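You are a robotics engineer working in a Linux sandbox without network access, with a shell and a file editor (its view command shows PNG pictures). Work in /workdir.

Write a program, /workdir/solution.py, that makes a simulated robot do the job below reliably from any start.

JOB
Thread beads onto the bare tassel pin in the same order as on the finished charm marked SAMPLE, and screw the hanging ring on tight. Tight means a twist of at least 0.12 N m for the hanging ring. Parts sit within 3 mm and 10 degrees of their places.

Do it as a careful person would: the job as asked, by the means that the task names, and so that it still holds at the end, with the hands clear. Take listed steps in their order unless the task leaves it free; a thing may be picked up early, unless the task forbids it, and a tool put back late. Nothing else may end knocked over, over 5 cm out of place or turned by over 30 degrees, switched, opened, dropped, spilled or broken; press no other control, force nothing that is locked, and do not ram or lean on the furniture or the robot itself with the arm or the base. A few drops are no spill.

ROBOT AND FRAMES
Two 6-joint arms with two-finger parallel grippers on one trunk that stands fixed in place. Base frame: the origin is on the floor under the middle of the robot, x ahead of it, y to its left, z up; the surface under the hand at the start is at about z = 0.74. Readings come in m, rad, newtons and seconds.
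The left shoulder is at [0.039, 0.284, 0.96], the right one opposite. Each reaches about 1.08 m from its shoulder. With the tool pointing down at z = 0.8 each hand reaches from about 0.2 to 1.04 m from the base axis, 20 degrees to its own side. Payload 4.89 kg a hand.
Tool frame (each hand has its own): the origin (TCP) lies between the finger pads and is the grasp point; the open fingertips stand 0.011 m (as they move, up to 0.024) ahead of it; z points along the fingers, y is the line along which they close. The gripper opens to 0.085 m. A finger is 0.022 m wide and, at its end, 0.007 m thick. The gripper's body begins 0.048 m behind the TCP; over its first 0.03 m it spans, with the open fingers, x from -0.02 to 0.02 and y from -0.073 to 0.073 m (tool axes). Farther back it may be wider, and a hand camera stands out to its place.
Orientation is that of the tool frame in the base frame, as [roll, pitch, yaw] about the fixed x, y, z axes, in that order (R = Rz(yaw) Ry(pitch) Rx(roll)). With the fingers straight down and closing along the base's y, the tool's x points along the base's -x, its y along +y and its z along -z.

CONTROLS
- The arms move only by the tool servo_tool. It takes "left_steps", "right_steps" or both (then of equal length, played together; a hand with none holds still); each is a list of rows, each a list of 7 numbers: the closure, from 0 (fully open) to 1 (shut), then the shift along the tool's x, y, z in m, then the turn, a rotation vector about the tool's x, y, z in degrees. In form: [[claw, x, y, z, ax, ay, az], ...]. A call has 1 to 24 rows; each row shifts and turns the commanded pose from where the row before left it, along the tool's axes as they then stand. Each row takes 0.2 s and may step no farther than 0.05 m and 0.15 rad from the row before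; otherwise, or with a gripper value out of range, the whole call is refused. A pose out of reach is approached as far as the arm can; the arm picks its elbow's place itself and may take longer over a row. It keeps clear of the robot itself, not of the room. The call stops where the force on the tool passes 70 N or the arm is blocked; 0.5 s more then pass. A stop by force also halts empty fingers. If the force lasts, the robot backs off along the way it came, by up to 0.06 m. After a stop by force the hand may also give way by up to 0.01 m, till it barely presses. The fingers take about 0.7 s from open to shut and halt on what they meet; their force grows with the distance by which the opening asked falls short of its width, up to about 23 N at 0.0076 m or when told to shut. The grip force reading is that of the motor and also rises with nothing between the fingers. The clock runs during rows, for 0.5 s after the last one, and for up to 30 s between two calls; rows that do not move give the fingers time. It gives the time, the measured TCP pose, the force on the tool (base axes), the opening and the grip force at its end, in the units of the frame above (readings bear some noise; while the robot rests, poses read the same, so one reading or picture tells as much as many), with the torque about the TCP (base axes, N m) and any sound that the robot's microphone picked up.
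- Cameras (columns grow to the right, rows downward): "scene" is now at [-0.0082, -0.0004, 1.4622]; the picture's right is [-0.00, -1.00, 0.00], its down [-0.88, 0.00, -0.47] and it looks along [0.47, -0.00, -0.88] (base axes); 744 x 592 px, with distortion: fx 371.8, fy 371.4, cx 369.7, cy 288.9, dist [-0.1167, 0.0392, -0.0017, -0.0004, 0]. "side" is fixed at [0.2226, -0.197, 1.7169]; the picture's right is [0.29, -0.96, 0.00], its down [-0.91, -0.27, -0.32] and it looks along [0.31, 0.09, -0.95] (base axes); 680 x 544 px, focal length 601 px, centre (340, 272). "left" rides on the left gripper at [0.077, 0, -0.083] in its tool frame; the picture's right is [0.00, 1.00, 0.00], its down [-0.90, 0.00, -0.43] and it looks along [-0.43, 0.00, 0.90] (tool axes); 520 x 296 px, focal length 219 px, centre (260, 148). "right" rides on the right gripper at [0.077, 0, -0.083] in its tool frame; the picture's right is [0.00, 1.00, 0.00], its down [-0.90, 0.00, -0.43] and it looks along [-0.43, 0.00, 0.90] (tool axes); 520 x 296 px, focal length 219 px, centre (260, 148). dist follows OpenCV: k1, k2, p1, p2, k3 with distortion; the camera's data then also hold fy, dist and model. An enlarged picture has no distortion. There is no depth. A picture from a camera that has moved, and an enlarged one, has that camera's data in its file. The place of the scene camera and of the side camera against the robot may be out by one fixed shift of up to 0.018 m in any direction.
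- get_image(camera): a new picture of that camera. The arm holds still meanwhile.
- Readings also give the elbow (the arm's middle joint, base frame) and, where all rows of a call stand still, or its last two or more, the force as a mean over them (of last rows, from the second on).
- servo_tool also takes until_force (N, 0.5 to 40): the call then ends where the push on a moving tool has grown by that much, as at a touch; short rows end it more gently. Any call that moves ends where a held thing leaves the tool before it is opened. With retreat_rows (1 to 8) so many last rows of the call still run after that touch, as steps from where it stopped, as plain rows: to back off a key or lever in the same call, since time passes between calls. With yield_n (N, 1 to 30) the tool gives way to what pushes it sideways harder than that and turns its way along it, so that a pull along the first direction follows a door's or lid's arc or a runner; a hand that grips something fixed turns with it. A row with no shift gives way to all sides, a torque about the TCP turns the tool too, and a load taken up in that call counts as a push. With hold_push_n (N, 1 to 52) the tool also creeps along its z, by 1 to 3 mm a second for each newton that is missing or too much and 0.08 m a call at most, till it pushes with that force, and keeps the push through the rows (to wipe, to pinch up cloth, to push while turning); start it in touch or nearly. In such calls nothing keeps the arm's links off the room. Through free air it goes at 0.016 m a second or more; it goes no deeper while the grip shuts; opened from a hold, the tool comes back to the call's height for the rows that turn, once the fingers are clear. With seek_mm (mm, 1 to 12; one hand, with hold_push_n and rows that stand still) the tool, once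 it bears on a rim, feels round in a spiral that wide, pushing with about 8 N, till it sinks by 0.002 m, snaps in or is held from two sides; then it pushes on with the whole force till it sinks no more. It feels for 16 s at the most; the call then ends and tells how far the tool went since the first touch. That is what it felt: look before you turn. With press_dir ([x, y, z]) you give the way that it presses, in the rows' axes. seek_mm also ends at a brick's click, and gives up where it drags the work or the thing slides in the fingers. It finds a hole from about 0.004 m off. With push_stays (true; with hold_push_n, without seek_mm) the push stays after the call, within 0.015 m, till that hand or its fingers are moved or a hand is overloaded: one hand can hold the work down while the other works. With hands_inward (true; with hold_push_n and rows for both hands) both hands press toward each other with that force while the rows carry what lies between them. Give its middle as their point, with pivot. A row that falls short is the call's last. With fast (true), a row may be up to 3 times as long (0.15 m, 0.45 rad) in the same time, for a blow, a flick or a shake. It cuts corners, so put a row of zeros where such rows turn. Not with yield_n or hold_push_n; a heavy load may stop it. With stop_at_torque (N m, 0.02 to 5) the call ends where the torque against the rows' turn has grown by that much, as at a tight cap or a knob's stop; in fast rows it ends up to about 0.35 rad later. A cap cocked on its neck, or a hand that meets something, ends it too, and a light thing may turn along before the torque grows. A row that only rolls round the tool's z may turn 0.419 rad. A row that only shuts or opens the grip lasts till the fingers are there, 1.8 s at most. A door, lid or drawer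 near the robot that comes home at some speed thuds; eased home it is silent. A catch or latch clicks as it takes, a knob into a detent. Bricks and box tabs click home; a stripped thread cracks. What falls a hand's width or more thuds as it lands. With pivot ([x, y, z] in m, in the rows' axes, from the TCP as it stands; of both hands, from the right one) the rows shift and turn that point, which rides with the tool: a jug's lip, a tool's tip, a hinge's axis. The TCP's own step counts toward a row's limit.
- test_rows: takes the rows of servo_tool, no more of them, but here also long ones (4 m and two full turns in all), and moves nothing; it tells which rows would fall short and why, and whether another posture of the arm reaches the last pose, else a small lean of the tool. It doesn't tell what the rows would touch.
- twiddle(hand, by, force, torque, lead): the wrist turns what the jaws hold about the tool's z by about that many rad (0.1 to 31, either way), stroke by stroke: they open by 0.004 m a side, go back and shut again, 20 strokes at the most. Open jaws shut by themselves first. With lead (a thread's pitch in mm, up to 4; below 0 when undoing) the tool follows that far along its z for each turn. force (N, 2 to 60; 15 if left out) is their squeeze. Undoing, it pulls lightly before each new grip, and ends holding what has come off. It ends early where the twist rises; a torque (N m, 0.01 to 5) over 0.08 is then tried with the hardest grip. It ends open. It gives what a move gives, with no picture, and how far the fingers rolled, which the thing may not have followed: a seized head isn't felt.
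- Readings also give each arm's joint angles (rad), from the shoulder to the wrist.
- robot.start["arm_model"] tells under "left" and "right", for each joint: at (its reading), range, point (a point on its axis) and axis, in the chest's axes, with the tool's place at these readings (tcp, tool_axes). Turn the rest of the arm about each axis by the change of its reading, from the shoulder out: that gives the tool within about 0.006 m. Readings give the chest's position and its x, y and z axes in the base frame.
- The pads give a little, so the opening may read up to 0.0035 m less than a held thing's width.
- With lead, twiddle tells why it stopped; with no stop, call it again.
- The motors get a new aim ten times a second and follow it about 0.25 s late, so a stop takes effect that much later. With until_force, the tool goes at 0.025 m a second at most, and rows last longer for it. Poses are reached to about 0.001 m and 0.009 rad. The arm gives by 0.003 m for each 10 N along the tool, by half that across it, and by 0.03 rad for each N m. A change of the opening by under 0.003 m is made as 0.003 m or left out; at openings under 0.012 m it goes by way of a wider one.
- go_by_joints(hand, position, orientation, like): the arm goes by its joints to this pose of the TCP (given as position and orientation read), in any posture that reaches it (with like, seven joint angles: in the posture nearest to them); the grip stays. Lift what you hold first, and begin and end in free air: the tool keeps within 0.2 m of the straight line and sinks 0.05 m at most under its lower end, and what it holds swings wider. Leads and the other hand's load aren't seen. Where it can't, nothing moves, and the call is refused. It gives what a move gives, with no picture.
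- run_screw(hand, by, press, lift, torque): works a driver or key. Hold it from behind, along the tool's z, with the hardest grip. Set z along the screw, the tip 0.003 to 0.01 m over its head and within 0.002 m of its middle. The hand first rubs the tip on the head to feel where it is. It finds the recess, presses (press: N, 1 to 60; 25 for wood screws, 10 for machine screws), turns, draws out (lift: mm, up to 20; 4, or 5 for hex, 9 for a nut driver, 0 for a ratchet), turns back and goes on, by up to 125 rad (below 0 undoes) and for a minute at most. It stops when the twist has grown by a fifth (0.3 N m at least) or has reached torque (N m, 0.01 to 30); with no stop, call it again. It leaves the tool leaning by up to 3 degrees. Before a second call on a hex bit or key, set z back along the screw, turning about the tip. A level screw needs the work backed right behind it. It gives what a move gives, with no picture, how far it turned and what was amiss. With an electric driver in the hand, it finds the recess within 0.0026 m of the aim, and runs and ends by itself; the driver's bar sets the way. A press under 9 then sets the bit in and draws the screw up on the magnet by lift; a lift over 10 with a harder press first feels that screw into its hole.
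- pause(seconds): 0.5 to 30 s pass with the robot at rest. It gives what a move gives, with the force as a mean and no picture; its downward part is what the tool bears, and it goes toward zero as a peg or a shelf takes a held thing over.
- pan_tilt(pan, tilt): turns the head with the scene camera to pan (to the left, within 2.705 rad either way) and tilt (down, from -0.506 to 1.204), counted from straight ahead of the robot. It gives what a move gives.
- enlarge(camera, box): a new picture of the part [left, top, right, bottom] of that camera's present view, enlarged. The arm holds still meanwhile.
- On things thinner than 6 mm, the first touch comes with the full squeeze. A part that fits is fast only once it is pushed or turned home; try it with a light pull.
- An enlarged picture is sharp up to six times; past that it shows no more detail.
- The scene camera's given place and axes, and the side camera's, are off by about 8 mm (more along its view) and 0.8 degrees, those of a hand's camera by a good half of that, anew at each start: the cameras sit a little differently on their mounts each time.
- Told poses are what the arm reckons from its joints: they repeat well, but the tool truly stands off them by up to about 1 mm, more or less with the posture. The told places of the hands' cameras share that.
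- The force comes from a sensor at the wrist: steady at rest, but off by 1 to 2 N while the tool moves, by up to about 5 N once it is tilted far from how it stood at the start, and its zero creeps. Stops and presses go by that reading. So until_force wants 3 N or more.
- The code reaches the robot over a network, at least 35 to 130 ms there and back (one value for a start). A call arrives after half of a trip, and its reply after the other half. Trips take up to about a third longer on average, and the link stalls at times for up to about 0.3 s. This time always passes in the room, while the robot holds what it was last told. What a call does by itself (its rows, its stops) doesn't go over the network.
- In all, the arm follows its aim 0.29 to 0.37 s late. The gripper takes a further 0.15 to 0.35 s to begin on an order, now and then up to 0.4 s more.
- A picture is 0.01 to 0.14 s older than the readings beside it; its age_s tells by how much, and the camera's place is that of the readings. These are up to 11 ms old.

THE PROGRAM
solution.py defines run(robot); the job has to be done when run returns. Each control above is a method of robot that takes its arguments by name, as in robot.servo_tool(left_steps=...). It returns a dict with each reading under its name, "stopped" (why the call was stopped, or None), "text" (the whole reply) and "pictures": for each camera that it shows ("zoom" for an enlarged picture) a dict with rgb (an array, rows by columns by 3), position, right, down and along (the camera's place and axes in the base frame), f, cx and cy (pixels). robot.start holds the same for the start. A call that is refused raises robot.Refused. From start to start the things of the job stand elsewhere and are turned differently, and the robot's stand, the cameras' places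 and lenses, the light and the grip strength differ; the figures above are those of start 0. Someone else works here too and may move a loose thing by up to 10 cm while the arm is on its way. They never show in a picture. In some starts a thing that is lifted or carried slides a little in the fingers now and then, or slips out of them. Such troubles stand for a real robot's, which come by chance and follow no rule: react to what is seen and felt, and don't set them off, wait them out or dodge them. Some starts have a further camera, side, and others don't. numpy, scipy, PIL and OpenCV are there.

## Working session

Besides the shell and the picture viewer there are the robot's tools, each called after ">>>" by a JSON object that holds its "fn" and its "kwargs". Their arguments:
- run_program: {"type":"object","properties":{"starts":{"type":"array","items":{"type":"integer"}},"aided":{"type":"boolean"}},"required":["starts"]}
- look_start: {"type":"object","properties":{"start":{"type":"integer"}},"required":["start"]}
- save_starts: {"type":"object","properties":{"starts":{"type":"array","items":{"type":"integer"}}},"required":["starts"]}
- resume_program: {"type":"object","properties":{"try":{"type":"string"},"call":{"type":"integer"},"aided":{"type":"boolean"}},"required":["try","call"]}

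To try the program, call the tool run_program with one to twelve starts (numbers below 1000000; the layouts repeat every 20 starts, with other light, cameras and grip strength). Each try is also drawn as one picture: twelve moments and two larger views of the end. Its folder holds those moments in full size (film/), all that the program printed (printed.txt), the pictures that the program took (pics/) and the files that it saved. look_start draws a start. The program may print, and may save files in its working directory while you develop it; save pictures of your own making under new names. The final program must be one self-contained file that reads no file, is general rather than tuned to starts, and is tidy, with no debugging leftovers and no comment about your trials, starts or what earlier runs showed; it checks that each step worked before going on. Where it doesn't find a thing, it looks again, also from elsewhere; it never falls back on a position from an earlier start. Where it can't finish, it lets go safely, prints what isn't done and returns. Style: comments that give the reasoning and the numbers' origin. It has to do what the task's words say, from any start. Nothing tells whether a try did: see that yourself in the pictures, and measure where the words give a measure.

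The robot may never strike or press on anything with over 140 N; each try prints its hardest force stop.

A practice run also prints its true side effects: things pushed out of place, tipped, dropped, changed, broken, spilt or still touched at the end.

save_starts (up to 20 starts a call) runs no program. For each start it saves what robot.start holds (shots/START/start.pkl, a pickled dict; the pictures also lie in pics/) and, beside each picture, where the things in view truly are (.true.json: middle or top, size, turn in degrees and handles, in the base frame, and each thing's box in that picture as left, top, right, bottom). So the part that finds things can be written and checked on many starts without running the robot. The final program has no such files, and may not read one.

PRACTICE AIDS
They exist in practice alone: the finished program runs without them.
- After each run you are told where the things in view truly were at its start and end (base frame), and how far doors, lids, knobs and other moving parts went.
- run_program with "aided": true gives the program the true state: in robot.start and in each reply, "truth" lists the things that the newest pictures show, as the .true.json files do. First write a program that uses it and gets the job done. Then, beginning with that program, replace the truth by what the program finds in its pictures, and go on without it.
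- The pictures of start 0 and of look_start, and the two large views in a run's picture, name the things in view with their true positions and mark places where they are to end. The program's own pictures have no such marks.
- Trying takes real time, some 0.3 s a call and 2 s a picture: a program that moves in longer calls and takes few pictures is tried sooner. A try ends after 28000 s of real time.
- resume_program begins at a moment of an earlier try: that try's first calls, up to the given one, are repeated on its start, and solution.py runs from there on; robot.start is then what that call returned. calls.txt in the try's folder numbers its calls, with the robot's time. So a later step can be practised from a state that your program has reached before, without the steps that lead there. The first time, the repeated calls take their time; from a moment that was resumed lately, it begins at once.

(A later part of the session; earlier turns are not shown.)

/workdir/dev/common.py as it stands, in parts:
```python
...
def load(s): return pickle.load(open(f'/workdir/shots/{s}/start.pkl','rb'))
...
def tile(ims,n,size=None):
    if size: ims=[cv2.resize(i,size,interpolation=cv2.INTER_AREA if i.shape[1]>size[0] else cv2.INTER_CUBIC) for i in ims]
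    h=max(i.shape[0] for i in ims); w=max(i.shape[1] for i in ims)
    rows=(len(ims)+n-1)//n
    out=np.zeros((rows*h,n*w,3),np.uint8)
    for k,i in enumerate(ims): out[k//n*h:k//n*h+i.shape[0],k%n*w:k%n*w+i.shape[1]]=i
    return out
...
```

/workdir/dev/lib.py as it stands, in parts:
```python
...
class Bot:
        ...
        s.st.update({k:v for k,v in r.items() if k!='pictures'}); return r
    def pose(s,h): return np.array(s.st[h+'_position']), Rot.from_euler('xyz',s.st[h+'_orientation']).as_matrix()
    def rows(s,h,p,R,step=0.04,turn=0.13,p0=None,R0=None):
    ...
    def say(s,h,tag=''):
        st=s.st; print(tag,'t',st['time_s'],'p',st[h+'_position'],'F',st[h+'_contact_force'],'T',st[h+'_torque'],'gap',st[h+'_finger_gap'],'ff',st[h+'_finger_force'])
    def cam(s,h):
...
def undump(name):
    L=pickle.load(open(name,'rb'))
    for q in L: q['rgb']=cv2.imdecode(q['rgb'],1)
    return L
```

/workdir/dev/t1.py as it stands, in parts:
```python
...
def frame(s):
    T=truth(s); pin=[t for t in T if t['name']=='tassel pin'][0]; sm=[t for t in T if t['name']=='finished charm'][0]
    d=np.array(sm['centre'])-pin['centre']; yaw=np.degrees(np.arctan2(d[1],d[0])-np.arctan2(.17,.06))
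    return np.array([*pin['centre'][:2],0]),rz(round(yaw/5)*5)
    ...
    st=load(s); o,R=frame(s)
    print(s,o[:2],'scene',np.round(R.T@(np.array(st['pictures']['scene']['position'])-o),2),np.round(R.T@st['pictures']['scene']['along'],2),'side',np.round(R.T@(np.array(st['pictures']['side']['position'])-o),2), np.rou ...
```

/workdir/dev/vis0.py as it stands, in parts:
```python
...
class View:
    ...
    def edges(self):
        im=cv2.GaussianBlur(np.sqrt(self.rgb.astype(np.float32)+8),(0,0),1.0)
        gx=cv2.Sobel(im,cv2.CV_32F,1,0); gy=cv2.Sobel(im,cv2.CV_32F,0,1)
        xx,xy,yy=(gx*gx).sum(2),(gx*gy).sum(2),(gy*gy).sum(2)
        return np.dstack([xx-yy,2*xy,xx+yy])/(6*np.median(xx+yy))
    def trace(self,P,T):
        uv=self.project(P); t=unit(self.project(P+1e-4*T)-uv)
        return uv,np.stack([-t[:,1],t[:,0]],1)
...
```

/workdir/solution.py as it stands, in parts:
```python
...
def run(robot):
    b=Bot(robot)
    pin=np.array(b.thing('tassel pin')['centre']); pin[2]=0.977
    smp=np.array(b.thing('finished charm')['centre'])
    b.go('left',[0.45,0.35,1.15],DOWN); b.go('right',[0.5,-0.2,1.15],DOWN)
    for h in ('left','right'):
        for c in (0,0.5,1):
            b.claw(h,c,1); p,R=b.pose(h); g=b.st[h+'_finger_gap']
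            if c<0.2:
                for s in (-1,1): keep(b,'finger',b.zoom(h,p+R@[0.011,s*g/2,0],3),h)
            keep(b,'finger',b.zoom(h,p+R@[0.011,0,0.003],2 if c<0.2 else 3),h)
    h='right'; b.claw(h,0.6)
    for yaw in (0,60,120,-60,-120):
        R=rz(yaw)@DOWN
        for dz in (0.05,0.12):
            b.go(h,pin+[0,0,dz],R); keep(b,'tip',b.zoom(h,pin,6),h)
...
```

```bash
mkdir -p /workdir/dev/parts; cd /workdir/dev/parts; cat > 10_geometry.py <<'E'


# ---------------------------------------------------------------- geometry

def turn(vector):
    """Rotation matrices for rotation vectors."""
    return Rotation.from_rotvec(vector).as_matrix()


def angle(R):
    """How far rotation matrices turn."""
    return np.arccos(np.clip((np.trace(R, axis1=-2, axis2=-1) - 1) / 2, -1, 1))


def length(v):
    return np.linalg.norm(v, axis=-1)


def unit(v):
    return v / np.maximum(length(v), 1e-12)[..., None]


def dot(a, b):
    return (a * b).sum(-1)


def heading(yaw):
    """Level unit vectors."""
    return np.stack([np.cos(yaw), np.sin(yaw), np.zeros_like(yaw)], -1)


def swing(a, b):
    """The least rotation that takes the direction a to b."""
    return turn(unit(np.cross(a, b)) * np.arccos(np.clip(dot(a, b), -1, 1))[..., None])


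def grid(*axes):
    """Every combination of the given values, one flat array for each axis."""
    return [values.ravel() for values in np.meshgrid(*axes, indexing="ij")]


def line(start, goal):
    """Poses along a straight move, close enough together to check for collisions."""
    (p, R), (q, S) = start, goal
    spin = Rotation.from_matrix(R.T @ S).as_rotvec()
    share = np.linspace(0, 1, 2 + int(max(length(q - p) / 0.008, length(spin) / 0.04)))[:, None]
    return p + share * (q - p), R @ turn(share * spin)


def join(*parts):
    """Chain paths, outlines or sets of balls, which all are pairs of arrays."""
    return np.concatenate([a for a, _ in parts]), np.concatenate([b for _, b in parts])


class Block:
    """An obstacle: a box with rounded edges. Without width it is a rod or a ball."""

    def __init__(self, origin, axes, low, high, radius=0.0):
        low, high = np.asarray(low, float), np.asarray(high, float)
        self.centre, self.axes = origin + axes @ (low + high) / 2, axes
        self.half, self.radius = (high - low) / 2, radius

    @classmethod
    def rod(cls, a, b, radius):
        along = unit(b - a)
        return cls(a, swing(Z, along), (0, 0, 0), (0, 0, length(b - a)), radius)

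    def distance(self, points):
        outside = np.maximum(np.abs((points - self.centre) @ self.axes) - self.half, 0)
        return np.sqrt(np.einsum("...i,...i", outside, outside)) - self.radius


def nearest(blocks, points):
    """The distance of each point from the nearest block."""
    least = np.full(points.shape[:-1], np.inf)
    for block in blocks:
        least = np.minimum(least, block.distance(points))
    return least


def in_sight(blocks, eyes, points):
    """Whether no block stands between an eye and a point; either may be many."""
    reach = np.arange(0.012, 0.42, 0.008)[:, None]  # nothing on the desk is higher than 0.27 m
    span = (eyes - points)[..., None, :]
    probes = points[..., None, :] + unit(span) * np.minimum(reach, length(span)[..., None])
    return nearest(blocks, probes).min(-1) > 0.004
E
cat > 30_arm.py <<'E'


# ---------------------------------------------------------------- the arms

def fingertip(gap):
    """How far the fingertips stand ahead of the TCP. The fingers swing on 57.5 mm links,
    which gives the stated 11 mm when open and 24 mm when shut."""
    return np.sqrt(0.0575 ** 2 - (gap / 2 - 0.0057) ** 2) - 0.033


def balls(rods):
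    """Balls that fill rods, each given as (end, end, radius) in mm."""
    filled = []
    for a, b, radius in rods:
        count = 1 + int(np.ceil(length(np.subtract(b, a)) / max(1.2 * radius, 4)))
        filled.append((np.linspace(a, b, count) * MM, np.full(count, radius * MM)))
    return join(*filled)


def hand_shape(gap):
    """The gripper with its camera as balls in the tool frame. The sizes are the stated ones,
    filled out from pictures of one hand taken by the other."""
    inner, tip = gap / 2 / MM, fingertip(gap) / MM
    finger = [((-11, y, tip), (11, y, tip), 0) for y in (inner, inner + 7.5)]
    finger += [((x, inner + 4, tip - 4), (x, inner + 4, tip - 36), 4) for x in (-7, 7)]
    finger += [((0, inner + 8, tip - 15), (0, inner + 8, tip - 35), 7),
               ((0, inner + 22, tip - 46), (0, 58, -68), 13)]
    finger += [((x, inner + 14, tip - 50), (x, 22, -55), 7) for x in (-13, 13)]
    body = [((x, -32, -58), (x, 32, -58), 10) for x in (-10, 10)]
    body += [((0, -24, -82), (0, 24, -82), 24), ((0, 0, -118), (0, 0, -160), 42),
             ((-43, 0, -102), (-43, 0, -102), 28),      # the box behind the palm
             ((82, 0, -100), (45, 0, -118), 22)]        # the camera and its bracket
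    points, radii = balls(finger)
    return join((points, radii), (points * (1, -1, 1), radii), balls(body))


class Arm:
    """One arm: its kinematics, its way through the room, and its moves.

    A posture is (swing, lift, elbow, pitch, bend, roll): the six joints, except that the
    pitch of the wrist is counted from the level and the bend from the arm's plane."""

    # Link lengths and offsets, from arm_model.
    UPPER, FORE, SIDE, WRIST, TOOL = 0.425, 0.392, 0.134, 0.100, 0.242
    # Joint ranges, narrowed to keep off the stretched and the folded elbow and the flat wrist.
    LOW = np.array([-2.0, -1.2, 0.22, -1.2, -1.15, -3.0])
    HIGH = np.array([2.0, 1.9, 2.62, 1.65, 1.15, 3.0])

    def __init__(self, robot, name):
        self.robot, self.name = robot, name
        self.inward = 1 if name == "right" else -1
        self.shoulder = np.array([0.06, -0.42 * self.inward, 0.96])
        self.opening = OPEN     # what the fingers were last told
        self.held = None        # the thing between them, in the tool frame
        self.note(robot.start)

    def note(self, reply):
        self.p = np.array(reply[self.name + "_position"])
        self.R = Rotation.from_euler("xyz", reply[self.name + "_orientation"]).as_matrix()
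        self.gap = reply[self.name + "_finger_gap"]
        self.force = np.array(reply[self.name + "_contact_force"])
        self.torque = np.array(reply[self.name + "_torque"])

    @property
    def pose(self):
        return self.p, self.R

    def posture(self, p, R):
        """Inverse kinematics, elbow up as at the start. NaN where the pose is out of reach."""
        x, z = R[..., 0], R[..., 2]
        centre = p - self.TOOL * z - self.shoulder
        with np.errstate(invalid="ignore"):
            yaw = (np.arctan2(centre[..., 1], centre[..., 0])
                   - self.inward * np.arcsin(self.SIDE / length(centre[..., :2])))
            out, side = heading(yaw), heading(yaw + np.pi / 2)
            ahead = unit(np.cross(z, side))
            wrist = centre - self.WRIST * ahead
            far, high = dot(wrist, out), wrist[..., 2]
            elbow = np.arccos((far ** 2 + high ** 2 - self.UPPER ** 2 - self.FORE ** 2)
                              / (2 * self.UPPER * self.FORE))
            lift = np.arctan2(far, high) - np.arctan2(self.FORE * np.sin(elbow),
                                                      self.UPPER + self.FORE * np.cos(elbow))
            return np.stack([yaw, lift, elbow, np.arctan2(ahead[..., 2], dot(ahead, out)),
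                             np.arcsin(dot(z, side)),
                             np.arctan2(dot(np.cross(x, ahead), z), -dot(x, ahead))], -1)

    def skeleton(self, q):
        """Forward kinematics: the TCP's pose, and the links as rods (end, end, radius)."""
        out, side = heading(q[..., 0]), heading(q[..., 0] + np.pi / 2)
        lift, elbow, pitch, bend, roll = (q[..., i, None] for i in range(1, 6))
        joint = self.shoulder + self.UPPER * (np.sin(lift) * out + np.cos(lift) * Z)
        wrist = joint + self.FORE * (np.sin(lift + elbow) * out + np.cos(lift + elbow) * Z)
        ahead = np.cos(pitch) * out + np.sin(pitch) * Z
        z = np.cos(bend) * np.cross(side, ahead) + np.sin(bend) * side
        x = np.sin(roll) * np.cross(ahead, z) - np.cos(roll) * ahead
        offset = self.inward * self.SIDE * side
        centre = wrist + offset + self.WRIST * ahead
        links = [(self.shoulder + offset, joint + offset, 0.065), (joint + offset, joint, 0.065),
                 (joint, wrist, 0.045), (wrist - 0.1 * offset, wrist + offset, 0.047),
                 (wrist + offset, centre, 0.047), (centre - 0.02 * z, centre + 0.07 * z, 0.047)]
        return centre + self.TOOL * z, np.stack([x, np.cross(z, x), z], -1), links

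    def blocks(self):
        """This arm as an obstacle to the other."""
        p, R, links = self.skeleton(self.posture(*self.pose))
        return [Block.rod(*link) for link in links] + [
            Block(p, R, (-0.06, -0.075, -0.17), (0.095, 0.075, 0.025))]

    def room(self, blocks, p, R, gap=None):
        """For each pose, the least distance of the arm, the hand and its load from the blocks.
        It is -1 where the arm can't take the pose or folds too near to itself."""
        q = self.posture(p, R)
        able = ((q > self.LOW) & (q < self.HIGH)).all(-1)
        room = np.full(able.shape, -1.0)
        if not able.any():
            return room
        p, R, links = self.skeleton(q[able])
        points, radii = hand_shape(self.gap if gap is None else gap)
        if self.held:
            points, radii = join((points, radii), self.held.balls())
        hand = p[:, None] + points @ R.swapaxes(1, 2)
        share = np.linspace(0, 1, 9)[:, None]
        limbs = np.concatenate([a[:, None] + share * (b - a)[:, None] for a, b, _ in links], 1)
        thick = np.repeat([radius for _, _, radius in links], len(share))
        least = (nearest(blocks, np.concatenate([hand, limbs], 1)) - np.r_[radii, thick]).min(1)
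        # The controller stops the hand about 5 cm short of the arm's own long links.
        bulk, own = radii > 0.012, slice(0, 3 * len(share))
        fold = length(hand[:, bulk, None] - limbs[:, None, own]) - radii[bulk, None] - thick[own]
        room[able] = np.where(fold.min((1, 2)) > 0.04, least, -1)
        return room

    def travel(self, p, R):
        """How far the joints have to turn from here to each pose; the small ones count less."""
        change = self.posture(p, R) - self.posture(*self.pose)
        return length(change * (1, 1, 1, 0.5, 0.5, 0.3))

    def raised(self, p, R, height):
        """The pose lifted to a height, and drawn toward the shoulder if reach demands it."""
        inward = unit((self.shoulder - p) * (1, 1, 0))
        for pull in np.arange(0, 0.3, 0.02):
            top = np.array([p[0], p[1], max(p[2], height)]) + pull * inward
            if self.posture(top, R)[2] > self.LOW[2]:
                break
        return top, R

    def route(self, blocks, goal):
        """A clear path to a pose, or None: up, across by the joints and down, as low as will do.
        It keeps MARGIN off everything, except close to ends that are themselves tighter."""
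        ends = np.minimum(self.room(blocks, *map(np.array, zip(self.pose, goal))), MARGIN)
        if ends[1] < 0:
            return None
        for height in np.r_[0, DESK + np.arange(0.1, 0.66, 0.05)]:
            up, down = self.raised(*self.pose, height), self.raised(*goal, height)
            a, b = self.posture(*up), self.posture(*down)
            if np.isnan(a + b).any():
                continue
            across = self.skeleton(np.linspace(a, b, 2 + int(length(b - a) / 0.015)))[:2]
            p, R = join(line(self.pose, up), across, line(down, goal))
            need = np.minimum(ends[0] + 0.1 * length(p - p[0]), ends[1] + 0.1 * length(p - p[-1]))
            if (self.room(blocks, p, R) > np.minimum(need - 2 * MM, MARGIN)).all():
                return p, R
        return None

    @staticmethod
    def waypoints(path, step, spin):
        """A path thinned to evenly spaced poses at most about step and spin apart."""
        p, R = path
        effort = np.maximum(length(np.diff(p, axis=0)) / step, angle(R[:-1].swapaxes(1, 2) @ R[1:]) / spin)
        total = np.r_[0, np.cumsum(effort + 1e-9)]
        marks = np.linspace(0, total[-1], 1 + int(np.ceil(total[-1])))[1:]
        places = np.stack([np.interp(marks, total, axis) for axis in p.T], 1)
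        return list(zip(places, Slerp(total, Rotation.from_matrix(R))(marks).as_matrix()))

    def rows(self, poses):
        """The rows that lead from the present pose through these."""
        rows = []
        for (p, R), (q, S) in zip([self.pose] + poses, poses):
            spin = Rotation.from_matrix(R.T @ S).as_rotvec(degrees=True)
            rows.append(np.r_[1 - self.opening / OPEN, (q - p) @ R, spin].tolist())
        return rows

    def able(self, path):
        """The robot's own word on whether the arm can follow a path."""
        p, R = path
        keep = np.linspace(0, len(p) - 1, 21).round().astype(int)[1:]
        reply = self.robot.test_rows(**{self.name + "_steps": self.rows(list(zip(p[keep], R[keep])))})
        return self.name + " hand would fall short" not in reply

    def play(self, rows, **options):
        """Run rows. Tells whether a touch or a twist that was asked for ended them."""
        reply = self.robot.servo_tool(**{self.name + "_steps": rows}, **options)
        self.note(reply)
        why = reply["stopped"] or ""
        if "left the tool" in why:
            raise Slipped(why)
        if why and "asked" not in why:
            raise Trouble(f"the {self.name} arm was stopped: {why}")
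        return bool(why)

    def follow(self, path, step=0.04, spin=0.13, **options):
        """Go along a path, step and spin a row. Tells whether a touch ended the move."""
        poses = self.waypoints(path, step, spin)
        for first in range(0, len(poses), 24):
            part = poses[first:first + 24]
            if self.play(self.rows(part), **options):
                return True
            if length(self.p - part[-1][0]) > 0.006:
                raise Trouble(f"the {self.name} arm fell short")
        return False

    def straight(self, p, R=None, **options):
        return self.follow(line(self.pose, (p, self.R if R is None else R)), **options)

    def fingers(self, opening):
        """Open or shut, and wait until the fingers are there."""
        self.opening = min(opening, OPEN)
        self.play(self.rows([self.pose]))
E
cat > 00_head.py <<'E'
"""Thread the beads onto the tassel pin in the sample's order and screw the hanging ring on."""
import copy
from dataclasses import dataclass, replace
from functools import cached_property, partial

import cv2
import numpy as np
from scipy.spatial.transform import Rotation, Slerp

X, Y, Z = np.eye(3)
MM, DEG = 0.001, np.pi / 180

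DESK = 0.74         # height of the desk, as stated
OPEN = 0.0852       # the gap that the fully open fingers read
MARGIN = 0.025      # room kept on free moves: model errors of 5 mm plus cut corners


class Trouble(Exception):
    """A step did not work."""


class Slipped(Trouble):
    """What the hand held has left it."""
E
cd /workdir; cat > dev/build.py <<'E'
import glob,sys
src=''.join(open(f).read() for f in sorted(glob.glob('/workdir/dev/parts/*.py')))
open('/workdir/dev/core.py','w').write(src)
if len(sys.argv)>1: open('/workdir/solution.py','w').write(src)
E
python dev/build.py; cat > dev/t3.py <<'E'
import sys; sys.path.insert(0,'/workdir/dev')
from core import *; from common import load
import time
np.set_printoptions(precision=4,suppress=True)
class R_: pass
for s in (0,3):
  r=R_(); r.start=load(s)
  for h in ('left','right'):
    a=Arm(r,h); q=a.posture(*a.pose); p,R,l=a.skeleton(q); print(q,r.start[h+'_joint angles'],np.abs(p-a.p).max(),np.abs(R-a.R).max(),l[1][1],r.start[h+'_elbow'])
q=np.random.uniform(a.LOW,a.HIGH,(1000,6)); p,R,l=a.skeleton(q); e=np.abs(a.posture(p,R)-q).max(1); print((e<1e-6).mean(), len(hand_shape(.03)[0]))
B=[Block(np.zeros(3),np.eye(3),(0,0,0),(1,1,.74))]*30
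t=time.time(); print((a.room(B,p,R)>-1).mean(),time.time()-t)
E
python dev/t3.py
```

```text
[-0.1514  0.2683  1.3927 -0.0011  0.0004 -0.151 ] [0.152, 0.269, 0.0, 1.391, 1.658, 1.571, 0.15] 1.1102230246251565e-16 3.3306690738754696e-16 [0.1714 0.403  1.3698] [0.17, 0.396, 1.3698]
[-0.0821 -0.0066  1.7156 -0.      0.0006 -0.0837] [-0.082, -0.007, 0.0, 1.716, 1.709, 1.571, -0.082] 5.551115123125783e-17 2.220446049250313e-16 [ 0.0572 -0.4198  1.385 ] [0.058, -0.413, 1.3851]
[ 0.2333 -0.1952  1.8501  0.0001  0.0004  0.2327] [-0.234, -0.195, 0.0, 1.85, 1.655, 1.571, -0.232] 2.220446049250313e-16 1.220811646218678e-16 [-0.0202  0.4009  1.3769] [-0.0179, 0.3939, 1.3771]
[0.3816 0.3485 1.3948 0.0002 0.0005 0.3822] [0.382, 0.349, 0.0, 1.395, 1.742, 1.571, 0.382] 1.1102230246251565e-16 2.220446049250313e-16 [ 0.1947 -0.366   1.3595] [0.192, -0.359, 1.359]
0.863 121
0.717 0.1960923671722412
```

```bash
cd /workdir; cat > dev/t3.py <<'E'
import sys; sys.path.insert(0,'/workdir/dev')
from core import *; from common import load
np.set_printoptions(precision=4,suppress=True,linewidth=200)
class R_: pass
A=[]
for s in range(20):
  r=R_(); r.start=load(s)
  for h in ('left','right'):
    a=Arm(r,h); p=r.start['pictures'][h]
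    A.append(np.r_[(np.array(p['position'])-a.p)@a.R,np.array(p['along'])@a.R,np.array(p['right'])@a.R,p['f'],p['cx'],p['cy'],p['rgb'].shape[:2],'dist' in p])
A=np.array(A); print(A.mean(0),A.std(0),A.min(0),A.max(0),sep='\n'); print(p['position'],p['along'],r.start['right_position'],r.start['right_orientation'])
E
python dev/t3.py
```

```text
[  0.0767  -0.0001  -0.0833  -0.4305   0.0002   0.9026  -0.0001   1.      -0.0003 219.2    260.     148.     296.     520.       0.    ]
[0.0004 0.0003 0.0002 0.0007 0.0013 0.0003 0.0008 0.     0.0013 0.     0.     0.     0.     0.     0.    ]
[  0.076   -0.0007  -0.0838  -0.4319  -0.0027   0.9019  -0.0018   1.      -0.0033 219.2    260.     148.     296.     520.       0.    ]
[  0.0776   0.0006  -0.0829  -0.4293   0.0029   0.9032   0.0013   1.       0.0024 219.2    260.     148.     296.     520.       0.    ]
[ 0.5808 -0.3177  1.1348] [ 0.4314  0.0006 -0.9021] [0.6575, -0.3171, 1.0513] [-3.141, 0.0, -3.141]
```

```bash
cd /workdir; cat > dev/t3.py <<'E'
import sys; sys.path.insert(0,'/workdir/dev')
from core import *; from lib import undump
np.set_printoptions(precision=4,suppress=True,linewidth=200)
L=undump('/workdir/runs/010_start5/log.pkl')
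for q in L[::2]:
    h=q['hand']; p=np.array(q['st'][h+'_position']); R=Rotation.from_euler('xyz',q['st'][h+'_orientation']).as_matrix()
    print(q['tag'],h,(np.array(q['position'])-p)@R,np.array(q['along'])@R,np.array(q['right'])@R)
E
python dev/t3.py
```

```text
finger left [ 0.0769 -0.0001 -0.0828] [-0.4304 -0.0005  0.9026] [-0.0016  1.     -0.0002]
finger left [ 0.0769 -0.0001 -0.0828] [-0.4304 -0.0005  0.9026] [-0.0016  1.     -0.0002]
finger left [ 0.0769 -0.0001 -0.0828] [-0.4304 -0.0005  0.9026] [-0.0016  1.     -0.0002]
finger right [ 0.0772 -0.0001 -0.0835] [-0.4306 -0.0021  0.9025] [-0.0013  1.      0.0016]
finger right [ 0.0772 -0.0001 -0.0835] [-0.4306 -0.0021  0.9026] [-0.0013  1.      0.0016]
tip right [ 0.0778 -0.0002 -0.0831] [-0.4314 -0.0014  0.9021] [-0.0012  1.      0.0009]
tip right [ 0.0774 -0.0001 -0.0832] [-0.4303  0.0005  0.9027] [-0.0001  1.     -0.0006]
tip right [ 0.0771  0.0007 -0.0836] [-0.429  -0.0001  0.9033] [-0.0016  1.     -0.0007]
tip right [ 0.0766 -0.0005 -0.0834] [-0.4308 -0.0001  0.9024] [-0.0013  0.9999 -0.0005]
tip right [ 0.0762 -0.0003 -0.0837] [-0.4299  0.      0.9029] [-0.0011  1.     -0.0005]
grip left [ 0.0771  0.0001 -0.0828] [-0.4283  0.0016  0.9037] [ 0.0006  1.     -0.0015]
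over right [ 0.0771 -0.0002 -0.0833] [-0.4309 -0.0011  0.9024] [-0.0006  1.      0.0009]
stand right [ 0.0772 -0.0002 -0.0833] [-0.4309 -0.0012  0.9025] [-0.0005  1.      0.001 ]
over right [ 0.077   0.0004 -0.0837] [-0.4293 -0.0001  0.9031] [-0.0006  1.     -0.0002]
stand right [ 0.0769  0.0005 -0.0837] [-0.429  -0.0002  0.9033] [-0.0007  1.     -0.0001]
over right [ 0.0774 -0.0003 -0.0832] [-0.431  -0.001   0.9024] [-0.0007  1.      0.0007]
stand right [ 0.0774 -0.0003 -0.0831] [-0.4314 -0.001   0.9022] [-0.0006  1.      0.0008]
```

```bash
cd /workdir; cat > solution.py <<'E'
import sys; sys.path.insert(0,'/workdir/dev')
from core import *
np.set_printoptions(precision=2,suppress=True,linewidth=200)
def run(robot):
    a=Arm(robot,'right'); p0,R0=a.pose; c0=np.array(robot.start['pictures']['right']['position'])
    cmd=np.zeros(3)
    for d in [(2,0,0)]*4+[(-2,0,0)]*2+[(0,1,0)]*3+[(0,-0.5,0)]*3+[(0,0,30),(0,0,30),(0,0,-30),(40,40,0),(-40,-40,0),(0,0,2),(0,0,2)]:
        d=np.array(d,float); cmd+=R0@d
        a.play([[0,*(d/2000),0,0,0]]*2)
        pic=robot.get_image(camera='right')['pictures']['right']
        print(cmd,'tool',(a.p-p0)*1000-cmd,'cam',(np.array(pic['position'])-c0)*1000-cmd,(np.array(pic['along'])-robot.start['pictures']['right']['along'])*1000)
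E
```

```text
(no output)
```

>>> {"fn": "run_program", "kwargs": {"starts": [0]}}

```text
start 0: the program ran to its end; ended at 22 s after 38 calls; force stops 0; side effects: none; picture: runs/011_start0/film.png
truly, at the start (base frame, m): gold spacer bead middle [0.332, 0.024, 0.744], turned 106.0 degrees; red barrel bead middle [0.232, -0.222, 0.749], turned 159.0 degrees; long amber bead middle [0.344, -0.104, 0.755], turned -123.0 degrees; black disc bead middle [0.294, -0.096, 0.744], turned 155.0 degrees; rose quartz bead middle [0.243, -0.102, 0.75], turned -45.0 degrees; white disc bead middle [0.557, -0.137, 0.744], turned -44.0 degrees; green jade bead middle [0.432, 0.132, 0.747], turned -100.0 degrees; gold spacer bead middle [0.49, -0.181, 0.744], turned -105.0 degrees; hanging ring middle [0.322, -0.162, 0.757], turned 96.0 degrees; finished charm middle [0.498, 0.06, 0.885], turned -90.0 degrees; tassel pin middle [0.438, -0.11, 0.871], turned -90.0 degrees; purple amethyst bead middle [0.396, -0.365, 0.756], turned 90.0 degrees; bead board middle [0.398, -0.305, 0.743], turned -90.0 degrees; rubber band tin middle [0.473, 0.29, 0.761], turned -93.0 degrees; blue barrel bead middle [0.334, -0.302, 0.755], turned 90.0 degrees; paper clip box middle [0.378, 0.29, 0.76], turned -86.0 degrees
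truly, at the end (base frame, m): gold spacer bead middle [0.332, 0.024, 0.744], turned 106.0 degrees; red barrel bead middle [0.232, -0.222, 0.749], turned 159.0 degrees; long amber bead middle [0.344, -0.104, 0.755], turned -123.0 degrees; black disc bead middle [0.294, -0.096, 0.744], turned 155.0 degrees; rose quartz bead middle [0.243, -0.102, 0.75], turned -45.0 degrees; white disc bead middle [0.557, -0.137, 0.744], turned -44.0 degrees; green jade bead middle [0.432, 0.132, 0.747], turned -100.0 degrees; gold spacer bead middle [0.49, -0.181, 0.744], turned -105.0 degrees; hanging ring middle [0.322, -0.162, 0.757], turned 96.0 degrees; finished charm middle [0.498, 0.06, 0.885], turned -90.0 degrees; tassel pin middle [0.438, -0.11, 0.871], turned -90.0 degrees; purple amethyst bead middle [0.396, -0.365, 0.756], turned 90.0 degrees; bead board middle [0.398, -0.305, 0.743], turned -90.0 degrees; blue barrel bead middle [0.334, -0.302, 0.755], turned 90.0 degrees; rubber band tin middle [0.473, 0.29, 0.761], turned -93.0 degrees; paper clip box middle [0.378, 0.29, 0.76], turned -86.0 degrees
[-2. -0. -0.] tool [-0.3 -0.1  0. ] cam [-0.6 -0.1 -0.2] [ 0.3 -0.1  0.2]
[-4.   -0.01 -0.  ] tool [-0.   -0.19  0.  ] cam [-0.1  -0.29  0.  ] [ 0.3 -0.5  0.1]
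[-6.   -0.01 -0.  ] tool [-0.   -0.09 -0.2 ] cam [-0.   -0.09 -0.2 ] [ 0.3 -0.4  0.1]
[-8.   -0.01 -0.  ] tool [-0.4  -0.09 -0.2 ] cam [-0.4  -0.09 -0.2 ] [-0.2 -0.2 -0.1]
[-6.   -0.01 -0.  ] tool [-0.1  -0.09 -0.1 ] cam [-0.1  -0.19 -0.2 ] [-0.1 -0.3 -0.1]
[-4.   -0.01 -0.  ] tool [-0.1   0.01 -0.2 ] cam [-0.   -0.09  0.  ] [ 0.  -0.5  0. ]
[-4.    0.99  0.  ] tool [ 0.1  -0.19 -0.  ] cam [-0.2  -0.09  0.1 ] [ 0.  -0.4  0. ]
[-4.    1.99  0.  ] tool [ 0.    0.11 -0.2 ] cam [ 0.   -0.29 -0.1 ] [ 0.1 -0.3  0.1]
[-4.    2.99  0.  ] tool [ 0.1   0.01 -0.  ] cam [ 0.1  -0.09 -0.  ] [ 0.1 -0.6  0.1]
[-4.    2.49  0.  ] tool [ 0.1   0.41 -0.  ] cam [ 0.1   0.41 -0.  ] [ 0.1 -0.5  0.1]
[-4.    1.99  0.  ] tool [ 0.1  -0.19 -0.1 ] cam [ 0.   -0.09  0.1 ] [ 0.1 -0.5  0.1]
[-4.    1.49  0.  ] tool [ 0.1   0.31 -0.1 ] cam [ 0.1   0.41 -0.  ] [ 0.1 -0.5  0.1]
[ -4.     1.51 -30.  ] tool [0.2  0.29 0.2 ] cam [0.3  0.29 0.6 ] [-0.8 -0.2 -0.3]
[ -4.     1.53 -60.  ] tool [ 0.5   0.27 -0.  ] cam [ 0.3   0.57 -0.1 ] [-0.1 -0.3  0. ]
[ -4.     1.51 -30.  ] tool [-0.6   0.09 -0.2 ] cam [-0.6   0.19 -0.1 ] [ 0.2 -0.6  0.1]
[-44.07  41.45 -29.98] tool [ 0.17  0.25 -0.32] cam [-0.53  0.35 -0.32] [ 1.3 -1.6  0.6]
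[ -4.     1.51 -30.  ] tool [ 0.   -0.11 -0.  ] cam [ 0.1  -0.41  0.3 ] [-1.4  0.7 -0.6]
[ -4.     1.51 -32.  ] tool [-0.1  -0.31 -0.1 ] cam [-0.2  -0.31  0.1 ] [-0.1 -0.1 -0.1]
[ -4.     1.51 -34.  ] tool [-0.1  -0.11 -0.4 ] cam [-0.2  -0.01 -0.  ] [ 0.2 -0.2  0.1]
```

```bash
cd /workdir/dev/parts; cat > 20_pictures.py <<'E'


# ---------------------------------------------------------------- pictures

def pick(image, uv):
    """An image's values at any array of pixel places."""
    flat = np.asarray(uv, np.float32).reshape(-1, 2)
    sheet = np.resize(flat, (-(-len(flat) // 1024), 1024, 2))  # remap wants a 2-D map
    values = cv2.remap(image, sheet, None, cv2.INTER_LINEAR, borderMode=cv2.BORDER_REPLICATE)
    return values.reshape(sheet.size // 2, -1)[:len(flat)].reshape(np.shape(uv)[:-1] + image.shape[2:])


class View:
    """A picture with the pinhole camera that took it: its eye, and axes right, down, along."""

    def __init__(self, picture, eye, axes):
        self.rgb, self.f = picture["rgb"], picture["f"]
        self.centre = np.array([picture["cx"], picture["cy"]]) - 0.5
        self.eye, self.axes = eye, axes

    def project(self, points):
        seen = (points - self.eye) @ self.axes
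        return seen[..., :2] / np.maximum(seen[..., 2:], 1e-3) * self.f + self.centre

    def ray(self, uv):
        xy = (uv - self.centre) / self.f
        return np.concatenate([xy, np.ones_like(xy[..., :1])], -1) @ self.axes.T

    def at_height(self, uv, z):
        """Where pixels' rays meet a level plane."""
        ray = self.ray(uv)
        return self.eye + ray * (z - self.eye[2]) / ray[..., 2:]

    def inside(self, uv, border=2):
        return ((uv > border) & (uv < np.array(self.rgb.shape[1::-1]) - 1 - border)).all(-1)

    @cached_property
    def edges(self):
        """The colour gradient's tensor (xx - yy, 2 xy, xx + yy), scaled so that 1 stands well
        above the picture's grain. The root evens out light and dark parts."""
        image = cv2.GaussianBlur(np.sqrt(self.rgb.astype(np.float32) + 8), (0, 0), 1.0)
        gx, gy = cv2.Sobel(image, cv2.CV_32F, 1, 0), cv2.Sobel(image, cv2.CV_32F, 0, 1)
        xx, xy, yy = dot(gx, gx), dot(gx, gy), dot(gy, gy)
        return np.dstack([xx - yy, 2 * xy, xx + yy]) / (6 * np.median(xx + yy) + 1e-6)

    def across(self, uv, normal):
        """The strength of edges that lie across a normal, and that of all edges there."""
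        edge, (nu, nv) = pick(self.edges, uv), np.moveaxis(normal, -1, 0)
        return edge[..., 0] * (nu * nu - nv * nv) + edge[..., 1] * 2 * nu * nv, edge[..., 2]

    def agreement(self, uv, normal):
        """1 on a clear edge that runs as expected, 0 on none, -1 on one that crosses it."""
        strength, total = self.across(uv, normal)
        return strength / (total + 1)

    def trace(self, outline, t, R):
        """The points of a body's outline that are in the picture, their pixels and normals.
        An outline gives points and tangents in the body's frame for an eye in that frame."""
        points, tangents = outline((self.eye - t) @ R)
        points = t + points @ R.T
        uv = self.project(points)
        run = unit(self.project(points + 1e-4 * tangents @ R.T) - uv)
        keep = self.inside(uv)
        return points[keep], uv[keep], run[keep, ::-1] * (-1, 1)


def match(views, outline, t, R):
    """How well a body's outline agrees with the edges in the views, up to 1."""
    scores = np.concatenate([view.agreement(*view.trace(outline, t, R)[1:]) for view in views])
    return scores.sum() / max(len(scores), 20)


def slide(view, outline, t, R, radius, step=1.5):
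    """The shift across the line of sight, up to radius pixels, that matches best."""
    _, uv, normal = view.trace(outline, t, R)
    if len(uv) == 0:
        return t
    span = np.arange(-radius, radius + 1e-6, step)
    shifts = np.stack(grid(span, span), -1)
    best = shifts[view.agreement(uv + shifts[:, None], normal).sum(1).argmax()]
    depth = (points_middle(view, outline, t, R) - view.eye) @ view.axes[:, 2]
    return t + view.axes[:, :2] @ best * depth / view.f


def points_middle(view, outline, t, R):
    return view.trace(outline, t, R)[0].mean(0)


def fit(views, outline, t0, R0, slack, reaches=(6, 4, 3, 2, 1.5, 1.5)):
    """Draw a body's outline onto the edges of the views, and give its pose and its match.

    Each outline point looks along its normal for an edge, within ever fewer pixels, and a
    robust least-squares step moves the body. slack says how far it may plausibly be off:
    three shifts and three turns, along and about the axes of the views' frame."""
    change, prior = np.zeros(6), 1 / np.square(slack)
    for reach in reaches:
        t, R = t0 + change[:3], turn(change[3:]) @ R0
        slopes, misses, weights = [], [], []
        for view in views:
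            points, uv, normal = view.trace(outline, t, R)
            if len(uv) == 0:
                continue
            offset = np.arange(-reach - 0.5, reach + 0.51, 0.5)
            strength, _ = view.across(uv[:, None] + offset[:, None] * normal[:, None], normal[:, None])
            strength = np.log1p(np.maximum(strength, 0))
            left, middle, right = strength[:, :-2], strength[:, 1:-1], strength[:, 2:]
            worth = (((middle >= left) & (middle > right)) * np.minimum(middle, 2.5)
                     * np.exp(-0.5 * (offset[1:-1] / reach) ** 2))
            best = np.arange(len(uv)), worth.argmax(1)
            bend = np.minimum(left[best] - 2 * middle[best] + right[best], -1e-6)
            misses.append(offset[1:-1][best[1]] + np.clip((left - right)[best] / bend / 4, -0.25, 0.25))
            weights.append(np.minimum(worth[best], 1))
            seen = (points - view.eye) @ view.axes
            slope = np.c_[normal, -dot(normal, seen[:, :2]) / seen[:, 2]] @ view.axes.T * view.f / seen[:, 2:]
            slopes.append(np.c_[slope, np.cross(points - t, slope)])
        if not slopes:
            break
        slope, miss, weight = map(np.concatenate, (slopes, misses, weights))
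        step = np.zeros(6)
        for _ in range(4):
            # The 4 allows for neighbouring points erring together.
            heavy = slope.T * weight / (1 + (3 * (miss - slope @ step) / reach) ** 2) / 4
            step = np.linalg.solve(heavy @ slope + np.diag(prior), heavy @ miss - prior * change)
        change += step
    t, R = t0 + change[:3], turn(change[3:]) @ R0
    return t, R, match(views, outline, t, R)


def segments(pairs, step):
    """Points and tangents along straight edges."""
    parts = []
    for a, b in np.asarray(pairs, float):
        count = max(2, int(length(b - a) / step))
        parts.append((a + np.outer((np.arange(count) + 0.5) / count, b - a), np.tile(unit(b - a), (count, 1))))
    return join(*parts)


def circle(radius, height, count):
    around = np.arange(count) * 2 * np.pi / count
    return radius * heading(around) + height * Z, heading(around + np.pi / 2)


def box_edges(low, high, eye):
    """The edges of a box that can be seen from an eye."""
    ends, pairs = np.array([low, high], float), []
    for k, a, b in zip(*grid(range(3), (0, 1), (0, 1))):
        i, j = (k + 1) % 3, (k + 2) % 3
        if (eye[i] - ends[a, i]) * (2 * a - 1) > 0 or (eye[j] - ends[b, j]) * (2 * b - 1) > 0:
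            edge = ends.copy()
            edge[:, i], edge[:, j] = ends[a, i], ends[b, j]
            pairs.append(edge)
    return pairs


def silhouette(cloud, eye, count):
    """Points and tangents round a convex cloud as an eye sees it."""
    look = unit(cloud.mean(0) - eye)
    frame = swing(Z, look)
    seen = (cloud - eye) @ frame
    flat = seen[:, :2] / seen[:, 2:]
    hull = cv2.convexHull((flat * 1e3).astype(np.float32), returnPoints=False).ravel()
    hull = np.r_[hull, hull[0]]
    way = np.r_[0, np.cumsum(length(np.diff(flat[hull], axis=0)))]
    marks = (np.arange(count) + 0.5) * way[-1] / count
    k = np.searchsorted(way, marks) - 1
    run = cloud[hull[k + 1]] - cloud[hull[k]]
    return cloud[hull[k]] + run * ((marks - way[k]) / np.diff(way)[k])[:, None], unit(run)
E
python - <<'E'
import re
p='/workdir/dev/parts/30_arm.py'; s=open(p).read()
s=s.replace('''        self.held = None        # the thing between them, in the tool frame
''','''        self.held = None        # the thing between them, in the tool frame
        self.mount = CAMERA     # the camera's eye and axes in the tool frame
''')
s=s.replace('''def fingertip(gap):''','''# The hand camera as stated: its eye, and its axes right, down and along, in the tool frame.
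CAMERA = np.array([0.077, 0, -0.083]), turn(-25.5 * DEG * Y) @ turn(90 * DEG * Z)
# The fingers fill the lower part of its picture, so it is aimed by a ray 13.5 degrees higher.
GAZE = turn(-12 * DEG * Y) @ Z


def fingertip(gap):''')
s+='''
    def view(self, point, zoom):
        """A new picture, enlarged round a point."""
        eye, axes = self.p + self.R @ self.mount[0], self.R @ self.mount[1]
        told = self.robot.start["pictures"][self.name]
        whole = np.array(told["rgb"].shape[1::-1])
        size = np.floor(whole / zoom)
        corner = np.clip(View(told, eye, axes).project(point) - size / 2, 0, whole - size).round()
        reply = self.robot.enlarge(camera=self.name, box=np.r_[corner, corner + size].astype(int).tolist())
        return View(reply["pictures"]["zoom"], eye, axes)

    def vantages(self, blocks, target, distance, toward):
        """Poses that have a point in sight from a distance, as near the direction toward
        as may be: (cost, arm, pose) for each."""
        tilt, bearing, spin = grid(np.arange(0, 61, 12) * DEG, np.arange(0, 360, 30) * DEG,
                                   np.arange(0, 360, 30) * DEG)
        lean = turn(tilt[:, None] * heading(bearing))
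        R = lean @ turn((spin + tilt)[:, None] * Z) @ turn(np.pi * Y) @ swing(GAZE, Z)
        eye = target + distance * lean[..., 2]
        p = eye - R @ self.mount[0]
        good = self.room(blocks, p, R) > MARGIN
        cost = 3 * length(lean[..., 2] - unit(toward)) + self.travel(p, R)
        return [(cost[i], self, (p[i], R[i]), eye[i]) for i in np.flatnonzero(good)]
'''
open(p,'w').write(s)
E
cat > 50_desk.py <<'E'


# ---------------------------------------------------------------- the workplace

# A stand's boxes in mm, from its middle on the desk with x toward the back wall: base, top
# plate and the tassel's red head. These are fitted to close pictures.
STAND = np.array([[(-31.5, -44.5, 0), (31.5, 44.5, 12)], [(-19, -40, 88), (19, 40, 105)],
                  [(-11, -11, 105), (11, 11, 111.5)]]) * MM
TABS = np.array([(-12, -67, 0), (12, 67, 1.5)]) * MM    # the brass strip that screws it down
POSTS = np.array([(-10, -36, 0), (10, 36, 88)]) * MM    # two posts with the tassel between
LABEL = np.array([(-56, -42, 0), (-31, 42, 28)]) * MM   # the card SAMPLE
FOOT, TIP = 0.1115, 0.237                               # where the bare pin begins and ends

# The room round the pin's stand, in m and in its frame, measured in the scene pictures:
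# back wall, right wall, window sill, window frame, the stationery, and the poster.
ROOM = np.array([[(0.26, -2, -1), (1, 2, 2)], [(-2, -1, -1), (1, -0.52, 2)],
                 [(0.205, 0.05, 0.14), (1, 2, 0.2)], [(0.225, 0.07, 0.2), (1, 2, 2)],
                 [(-0.24, 0.335, 0), (1, 2, 0.05)], [(0.1, 0.48, 0), (1, 2, 0.32)]])
FREE = np.array([(-0.24, -0.52), (0.26, 0.335)])        # the desk's free top, where things lie

DESK_TOP = Block(DESK * Z, np.eye(3), (-3, -3, -1), (3, 3, 0))
# The robot's own platform and the pole of its head.
TRUNK = [Block(np.zeros(3), np.eye(3), (-0.14, -0.57, 0), (0.17, 0.57, 0.80), 0.01),
         Block.rod(np.array([-0.04, 0, 0.8]), np.array([-0.04, 0, 1.5]), 0.09)]


def stand_blocks(t, R):
    return [Block(t, R, low, high, 1 * MM) for low, high in (*STAND, POSTS)] + [Block(t, R, *TABS, 3 * MM)]
E
cd /workdir; python dev/build.py
cat > dev/rec.py <<'E'
"""dev helpers for runs"""
import sys; sys.path.insert(0,'/workdir/dev')
from core import *
import pickle
np.set_printoptions(precision=4,suppress=True,linewidth=200)
LOG=[]
def keep(tag,v,arm=None,**kw):
    LOG.append(dict(tag=tag,rgb=cv2.imencode('.png',v.rgb)[1].ravel(),f=v.f,cx=v.centre[0]+.5,cy=v.centre[1]+.5,eye=v.eye,axes=v.axes,
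      hand=arm and arm.name,p=arm and arm.p,R=arm and arm.R,gap=arm and arm.gap,**kw)); return v
def dump(name='log.pkl'): pickle.dump(LOG,open(name,'wb'))
def undump(name):
    L=pickle.load(open(name,'rb'))
    for q in L:
        if 'rgb' in q: q['rgb']=cv2.imdecode(q['rgb'],1)
    return L
def true_frames(T):
    pin=[t for t in T if t['name']=='tassel pin'][0]; sm=[t for t in T if t['name']=='finished charm'][0]
    d=np.array(sm['centre'])-pin['centre']; yaw=np.degrees(np.arctan2(d[1],d[0])-np.arctan2(.17,.06))
    R=turn(round(yaw/5)*5*DEG*Z)
    return (np.array([*pin['centre'][:2],DESK]),R),(np.array([*sm['centre'][:2],DESK]),R)
def draw(view,outline,t,R,k=2,im=None,col=(255,255,0)):
    if im is None: im=cv2.resize(view.rgb[:,:,::-1],None,fx=k,fy=k,interpolation=cv2.INTER_CUBIC)
    for u in view.trace(outline,t,R)[1]: cv2.circle(im,tuple(np.round(((u+.5)*k-.5)*16).astype(int)),12,col,-1,cv2.LINE_AA,4)
    return im
E
cat > solution.py <<'E'
import sys; sys.path.insert(0,'/workdir/dev')
from rec import *
def run(robot):
    arms=[Arm(robot,'left'),Arm(robot,'right')]
    T=robot.start['truth']; LOG.append(dict(tag='truth',truth=T))
    pin,smp=true_frames(T)
    sc=robot.start['pictures']['scene']; aim=np.array(sc['position'])+np.array(sc['along'])*(DESK-sc['position'][2])/sc['along'][2]
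    tall=stand_blocks(*pin)+stand_blocks(*smp)+[Block(*smp,*LABEL),Block.rod(pin[0]+FOOT*Z,pin[0]+TIP*Z,.002),Block.rod(smp[0]+FOOT*Z,smp[0]+.255*Z,.014)]
    world=tall+[DESK_TOP]+TRUNK+[Block(*pin,lo,hi) for lo,hi in ROOM]
    other=lambda a: arms[1-arms.index(a)]
    def park_pose(a):
        p=a.shoulder+[0.26,a.inward*0.12,0.40]
        d=unit(aim-p); R=swing(-Z,d)@turn(np.pi*Y)@swing(GAZE,Z); return p,R
    def park(a,blocks):
        g=park_pose(a)
        if length(a.p-g[0])>0.01: a.follow(a.route(blocks+other(a).blocks(),g))
    def pads(a):
        for s in (-1,1): keep('pad',a.view(a.p+a.R@[0.011,s*OPEN/2,0],2.5),a)
    def look(target,dist,toward):
        c=[]
        for a in arms: c+=[(x[0]+(0 if length(a.p-park_pose(a)[0])>0.01 else 0.5),)+x[1:] for x in a.vantages(world,target,dist,toward)]
        for cost,a,pose,eye in sorted(c,key=lambda x:x[0])[:200]:
            if not in_sight(tall,eye,target): continue
            park(other(a),world)
            path=a.route(world+other(a).blocks(),pose)
            if path is None: print('no route'); continue
            if not a.able(path): print('unable',a.name,a.posture(*pose)); continue
            a.follow(path); return a
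        print('no look',target)
    try:
        for a in arms: park(a,[DESK_TOP]+TRUNK)
        for a in arms:
            pads(a); keep('far',a.view(aim,1),a); keep('far2',a.view(aim,2),a)
            for s in (pin,smp): keep('farstand',a.view(s[0]+.08*Z,6),a,which=s is smp)
        o,R=pin
        a=look(o+R@[0.03,0.085,0.28],0.12,R@[-.6,0,1])
        for d in ([-.7,0,1],[0,-.5,1]):
            a=look(o+R@[0.0,0.0,0.13],0.3,R@d); keep('stand',a.view(o+.11*Z,2),a); keep('tip',a.view(o+TIP*Z,6),a)
        a=look(smp[0]+R@[-.03,0,.18],0.3,R@[-1,0,0.7]); keep('sample',a.view(smp[0]+.18*Z,2.5),a); keep('samplestand',a.view(smp[0]+.06*Z,2.5),a)
        loose=[t for t in T if t['name'].endswith(('bead','ring'))]; done=set()
        for c in ([-.13,.14],[-.13,-.25],[.12,-.28],[.13,.04]):
            tg=o+R@[*c,0.01]; a=look(tg,0.42,Z)
            if a is None: continue
            v=keep('survey',a.view(tg,2),a)
            for i,t in enumerate(loose):
                P=np.array(t['centre'])
                if i not in done and v.inside(v.project(P),12) and in_sight(tall,v.eye,P):
                    done.add(i); keep('thing',a.view(P,6),a,thing=t)
        print('seen',len(done),len(loose))
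    finally: dump()
E
```

```text
(no output)
```

>>> {"fn": "run_program", "kwargs": {"starts": [20,23], "aided": true}}

```text
start 20: the program ran to its end; ended at 33 s after 49 calls; force stops 0; side effects: none; picture: runs/012_start20/film.png
truly, at the start (base frame, m): gold spacer bead middle [0.332, 0.024, 0.744], turned 106.0 degrees; red barrel bead middle [0.232, -0.222, 0.749], turned 159.0 degrees; long amber bead middle [0.344, -0.104, 0.755], turned -123.0 degrees; black disc bead middle [0.294, -0.096, 0.744], turned 155.0 degrees; rose quartz bead middle [0.243, -0.102, 0.75], turned -45.0 degrees; white disc bead middle [0.557, -0.137, 0.744], turned -44.0 degrees; green jade bead middle [0.432, 0.132, 0.747], turned -100.0 degrees; gold spacer bead middle [0.49, -0.181, 0.744], turned -105.0 degrees; hanging ring middle [0.322, -0.162, 0.757], turned 96.0 degrees; finished charm middle [0.498, 0.06, 0.885], turned -90.0 degrees; rubber band tin middle [0.473, 0.29, 0.761], turned -93.0 degrees; paper clip box middle [0.378, 0.29, 0.76], turned -86.0 degrees; memo block middle [0.473, 0.425, 0.762], turned -88.0 degrees; tassel pin middle [0.438, -0.11, 0.871], turned -90.0 degrees; purple amethyst bead middle [0.396, -0.365, 0.756], turned 90.0 degrees; staple box middle [0.283, 0.29, 0.759], turned -95.0 degrees
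truly, at the end (base frame, m): gold spacer bead middle [0.332, 0.024, 0.744], turned 106.0 degrees; red barrel bead middle [0.232, -0.222, 0.749], turned 159.0 degrees; long amber bead middle [0.344, -0.104, 0.755], turned -123.0 degrees; black disc bead middle [0.294, -0.096, 0.744], turned 155.0 degrees; rose quartz bead middle [0.243, -0.102, 0.75], turned -45.0 degrees; white disc bead middle [0.557, -0.137, 0.744], turned -44.0 degrees; green jade bead middle [0.432, 0.132, 0.747], turned -100.0 degrees; gold spacer bead middle [0.49, -0.181, 0.744], turned -105.0 degrees; hanging ring middle [0.322, -0.162, 0.757], turned 96.0 degrees; finished charm middle [0.498, 0.06, 0.885], turned -90.0 degrees; tassel pin middle [0.438, -0.11, 0.871], turned -90.0 degrees; bead board middle [0.398, -0.305, 0.743], turned -90.0 degrees; blue barrel bead middle [0.334, -0.302, 0.755], turned 90.0 degrees; purple amethyst bead middle [0.396, -0.365, 0.756], turned 90.0 degrees
seen 9 10

start 23: the program crashed; ended at 3 s after 1 calls; force stops 0; side effects: none; picture: runs/012_start23/film.png
truly, at the start (base frame, m): gold spacer bead middle [0.966, -0.012, 0.744], turned -39.0 degrees; red barrel bead middle [0.813, 0.05, 0.749], turned -55.0 degrees; long amber bead middle [0.723, 0.246, 0.755], turned -135.0 degrees; black disc bead middle [1.034, 0.236, 0.75], turned 146.0 degrees; rose quartz bead middle [0.766, 0.146, 0.75], turned 53.0 degrees; white disc bead middle [0.664, 0.356, 0.744], turned -162.0 degrees; green jade bead middle [0.717, 0.31, 0.747], turned 119.0 degrees; gold spacer bead middle [0.654, 0.274, 0.744], turned 55.0 degrees; hanging ring middle [0.871, 0.085, 0.757], turned -14.0 degrees; finished charm middle [0.734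, 0.465, 0.885], turned -45.0 degrees; staple box middle [0.419, 0.476, 0.759], turned -50.0 degrees; paper clip box middle [0.486, 0.543, 0.76], turned -41.0 degrees; tassel pin middle [0.812, 0.303, 0.871], turned -45.0 degrees; rubber band tin middle [0.554, 0.61, 0.761], turned -48.0 degrees; blank card box middle [0.327, 0.568, 0.76], turned -42.0 degrees; mini stapler middle [0.395, 0.635, 0.763], turned -51.0 degrees
truly, at the end (base frame, m): gold spacer bead middle [0.966, -0.012, 0.744], turned -39.0 degrees; red barrel bead middle [0.813, 0.05, 0.749], turned -55.0 degrees; long amber bead middle [0.723, 0.246, 0.755], turned -135.0 degrees; black disc bead middle [1.034, 0.236, 0.75], turned 146.0 degrees; rose quartz bead middle [0.766, 0.146, 0.75], turned 53.0 degrees; white disc bead middle [0.664, 0.356, 0.744], turned -162.0 degrees; green jade bead middle [0.717, 0.31, 0.747], turned 119.0 degrees; gold spacer bead middle [0.654, 0.274, 0.744], turned 55.0 degrees; hanging ring middle [0.871, 0.085, 0.757], turned -14.0 degrees
Traceback (most recent call last):
  File "solution.py", line 31, in run
    for a in arms: park(a,[DESK_TOP]+TRUNK)
                   ~~~~^^^^^^^^^^^^^^^^^^^^
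  File "solution.py", line 16, in park
    if length(a.p-g[0])>0.01: a.follow(a.route(blocks+other(a).blocks(),g))
                              ~~~~~~~~^^^^^^^^^^^^^^^^^^^^^^^^^^^^^^^^^^^^^
  File "/workdir/dev/core.py", line 485, in follow
    poses = self.waypoints(path, step, spin)
  File "/workdir/dev/core.py", line 450, in waypoints
    p, R = path
    ^^^^
TypeError: cannot unpack non-iterable NoneType object
```

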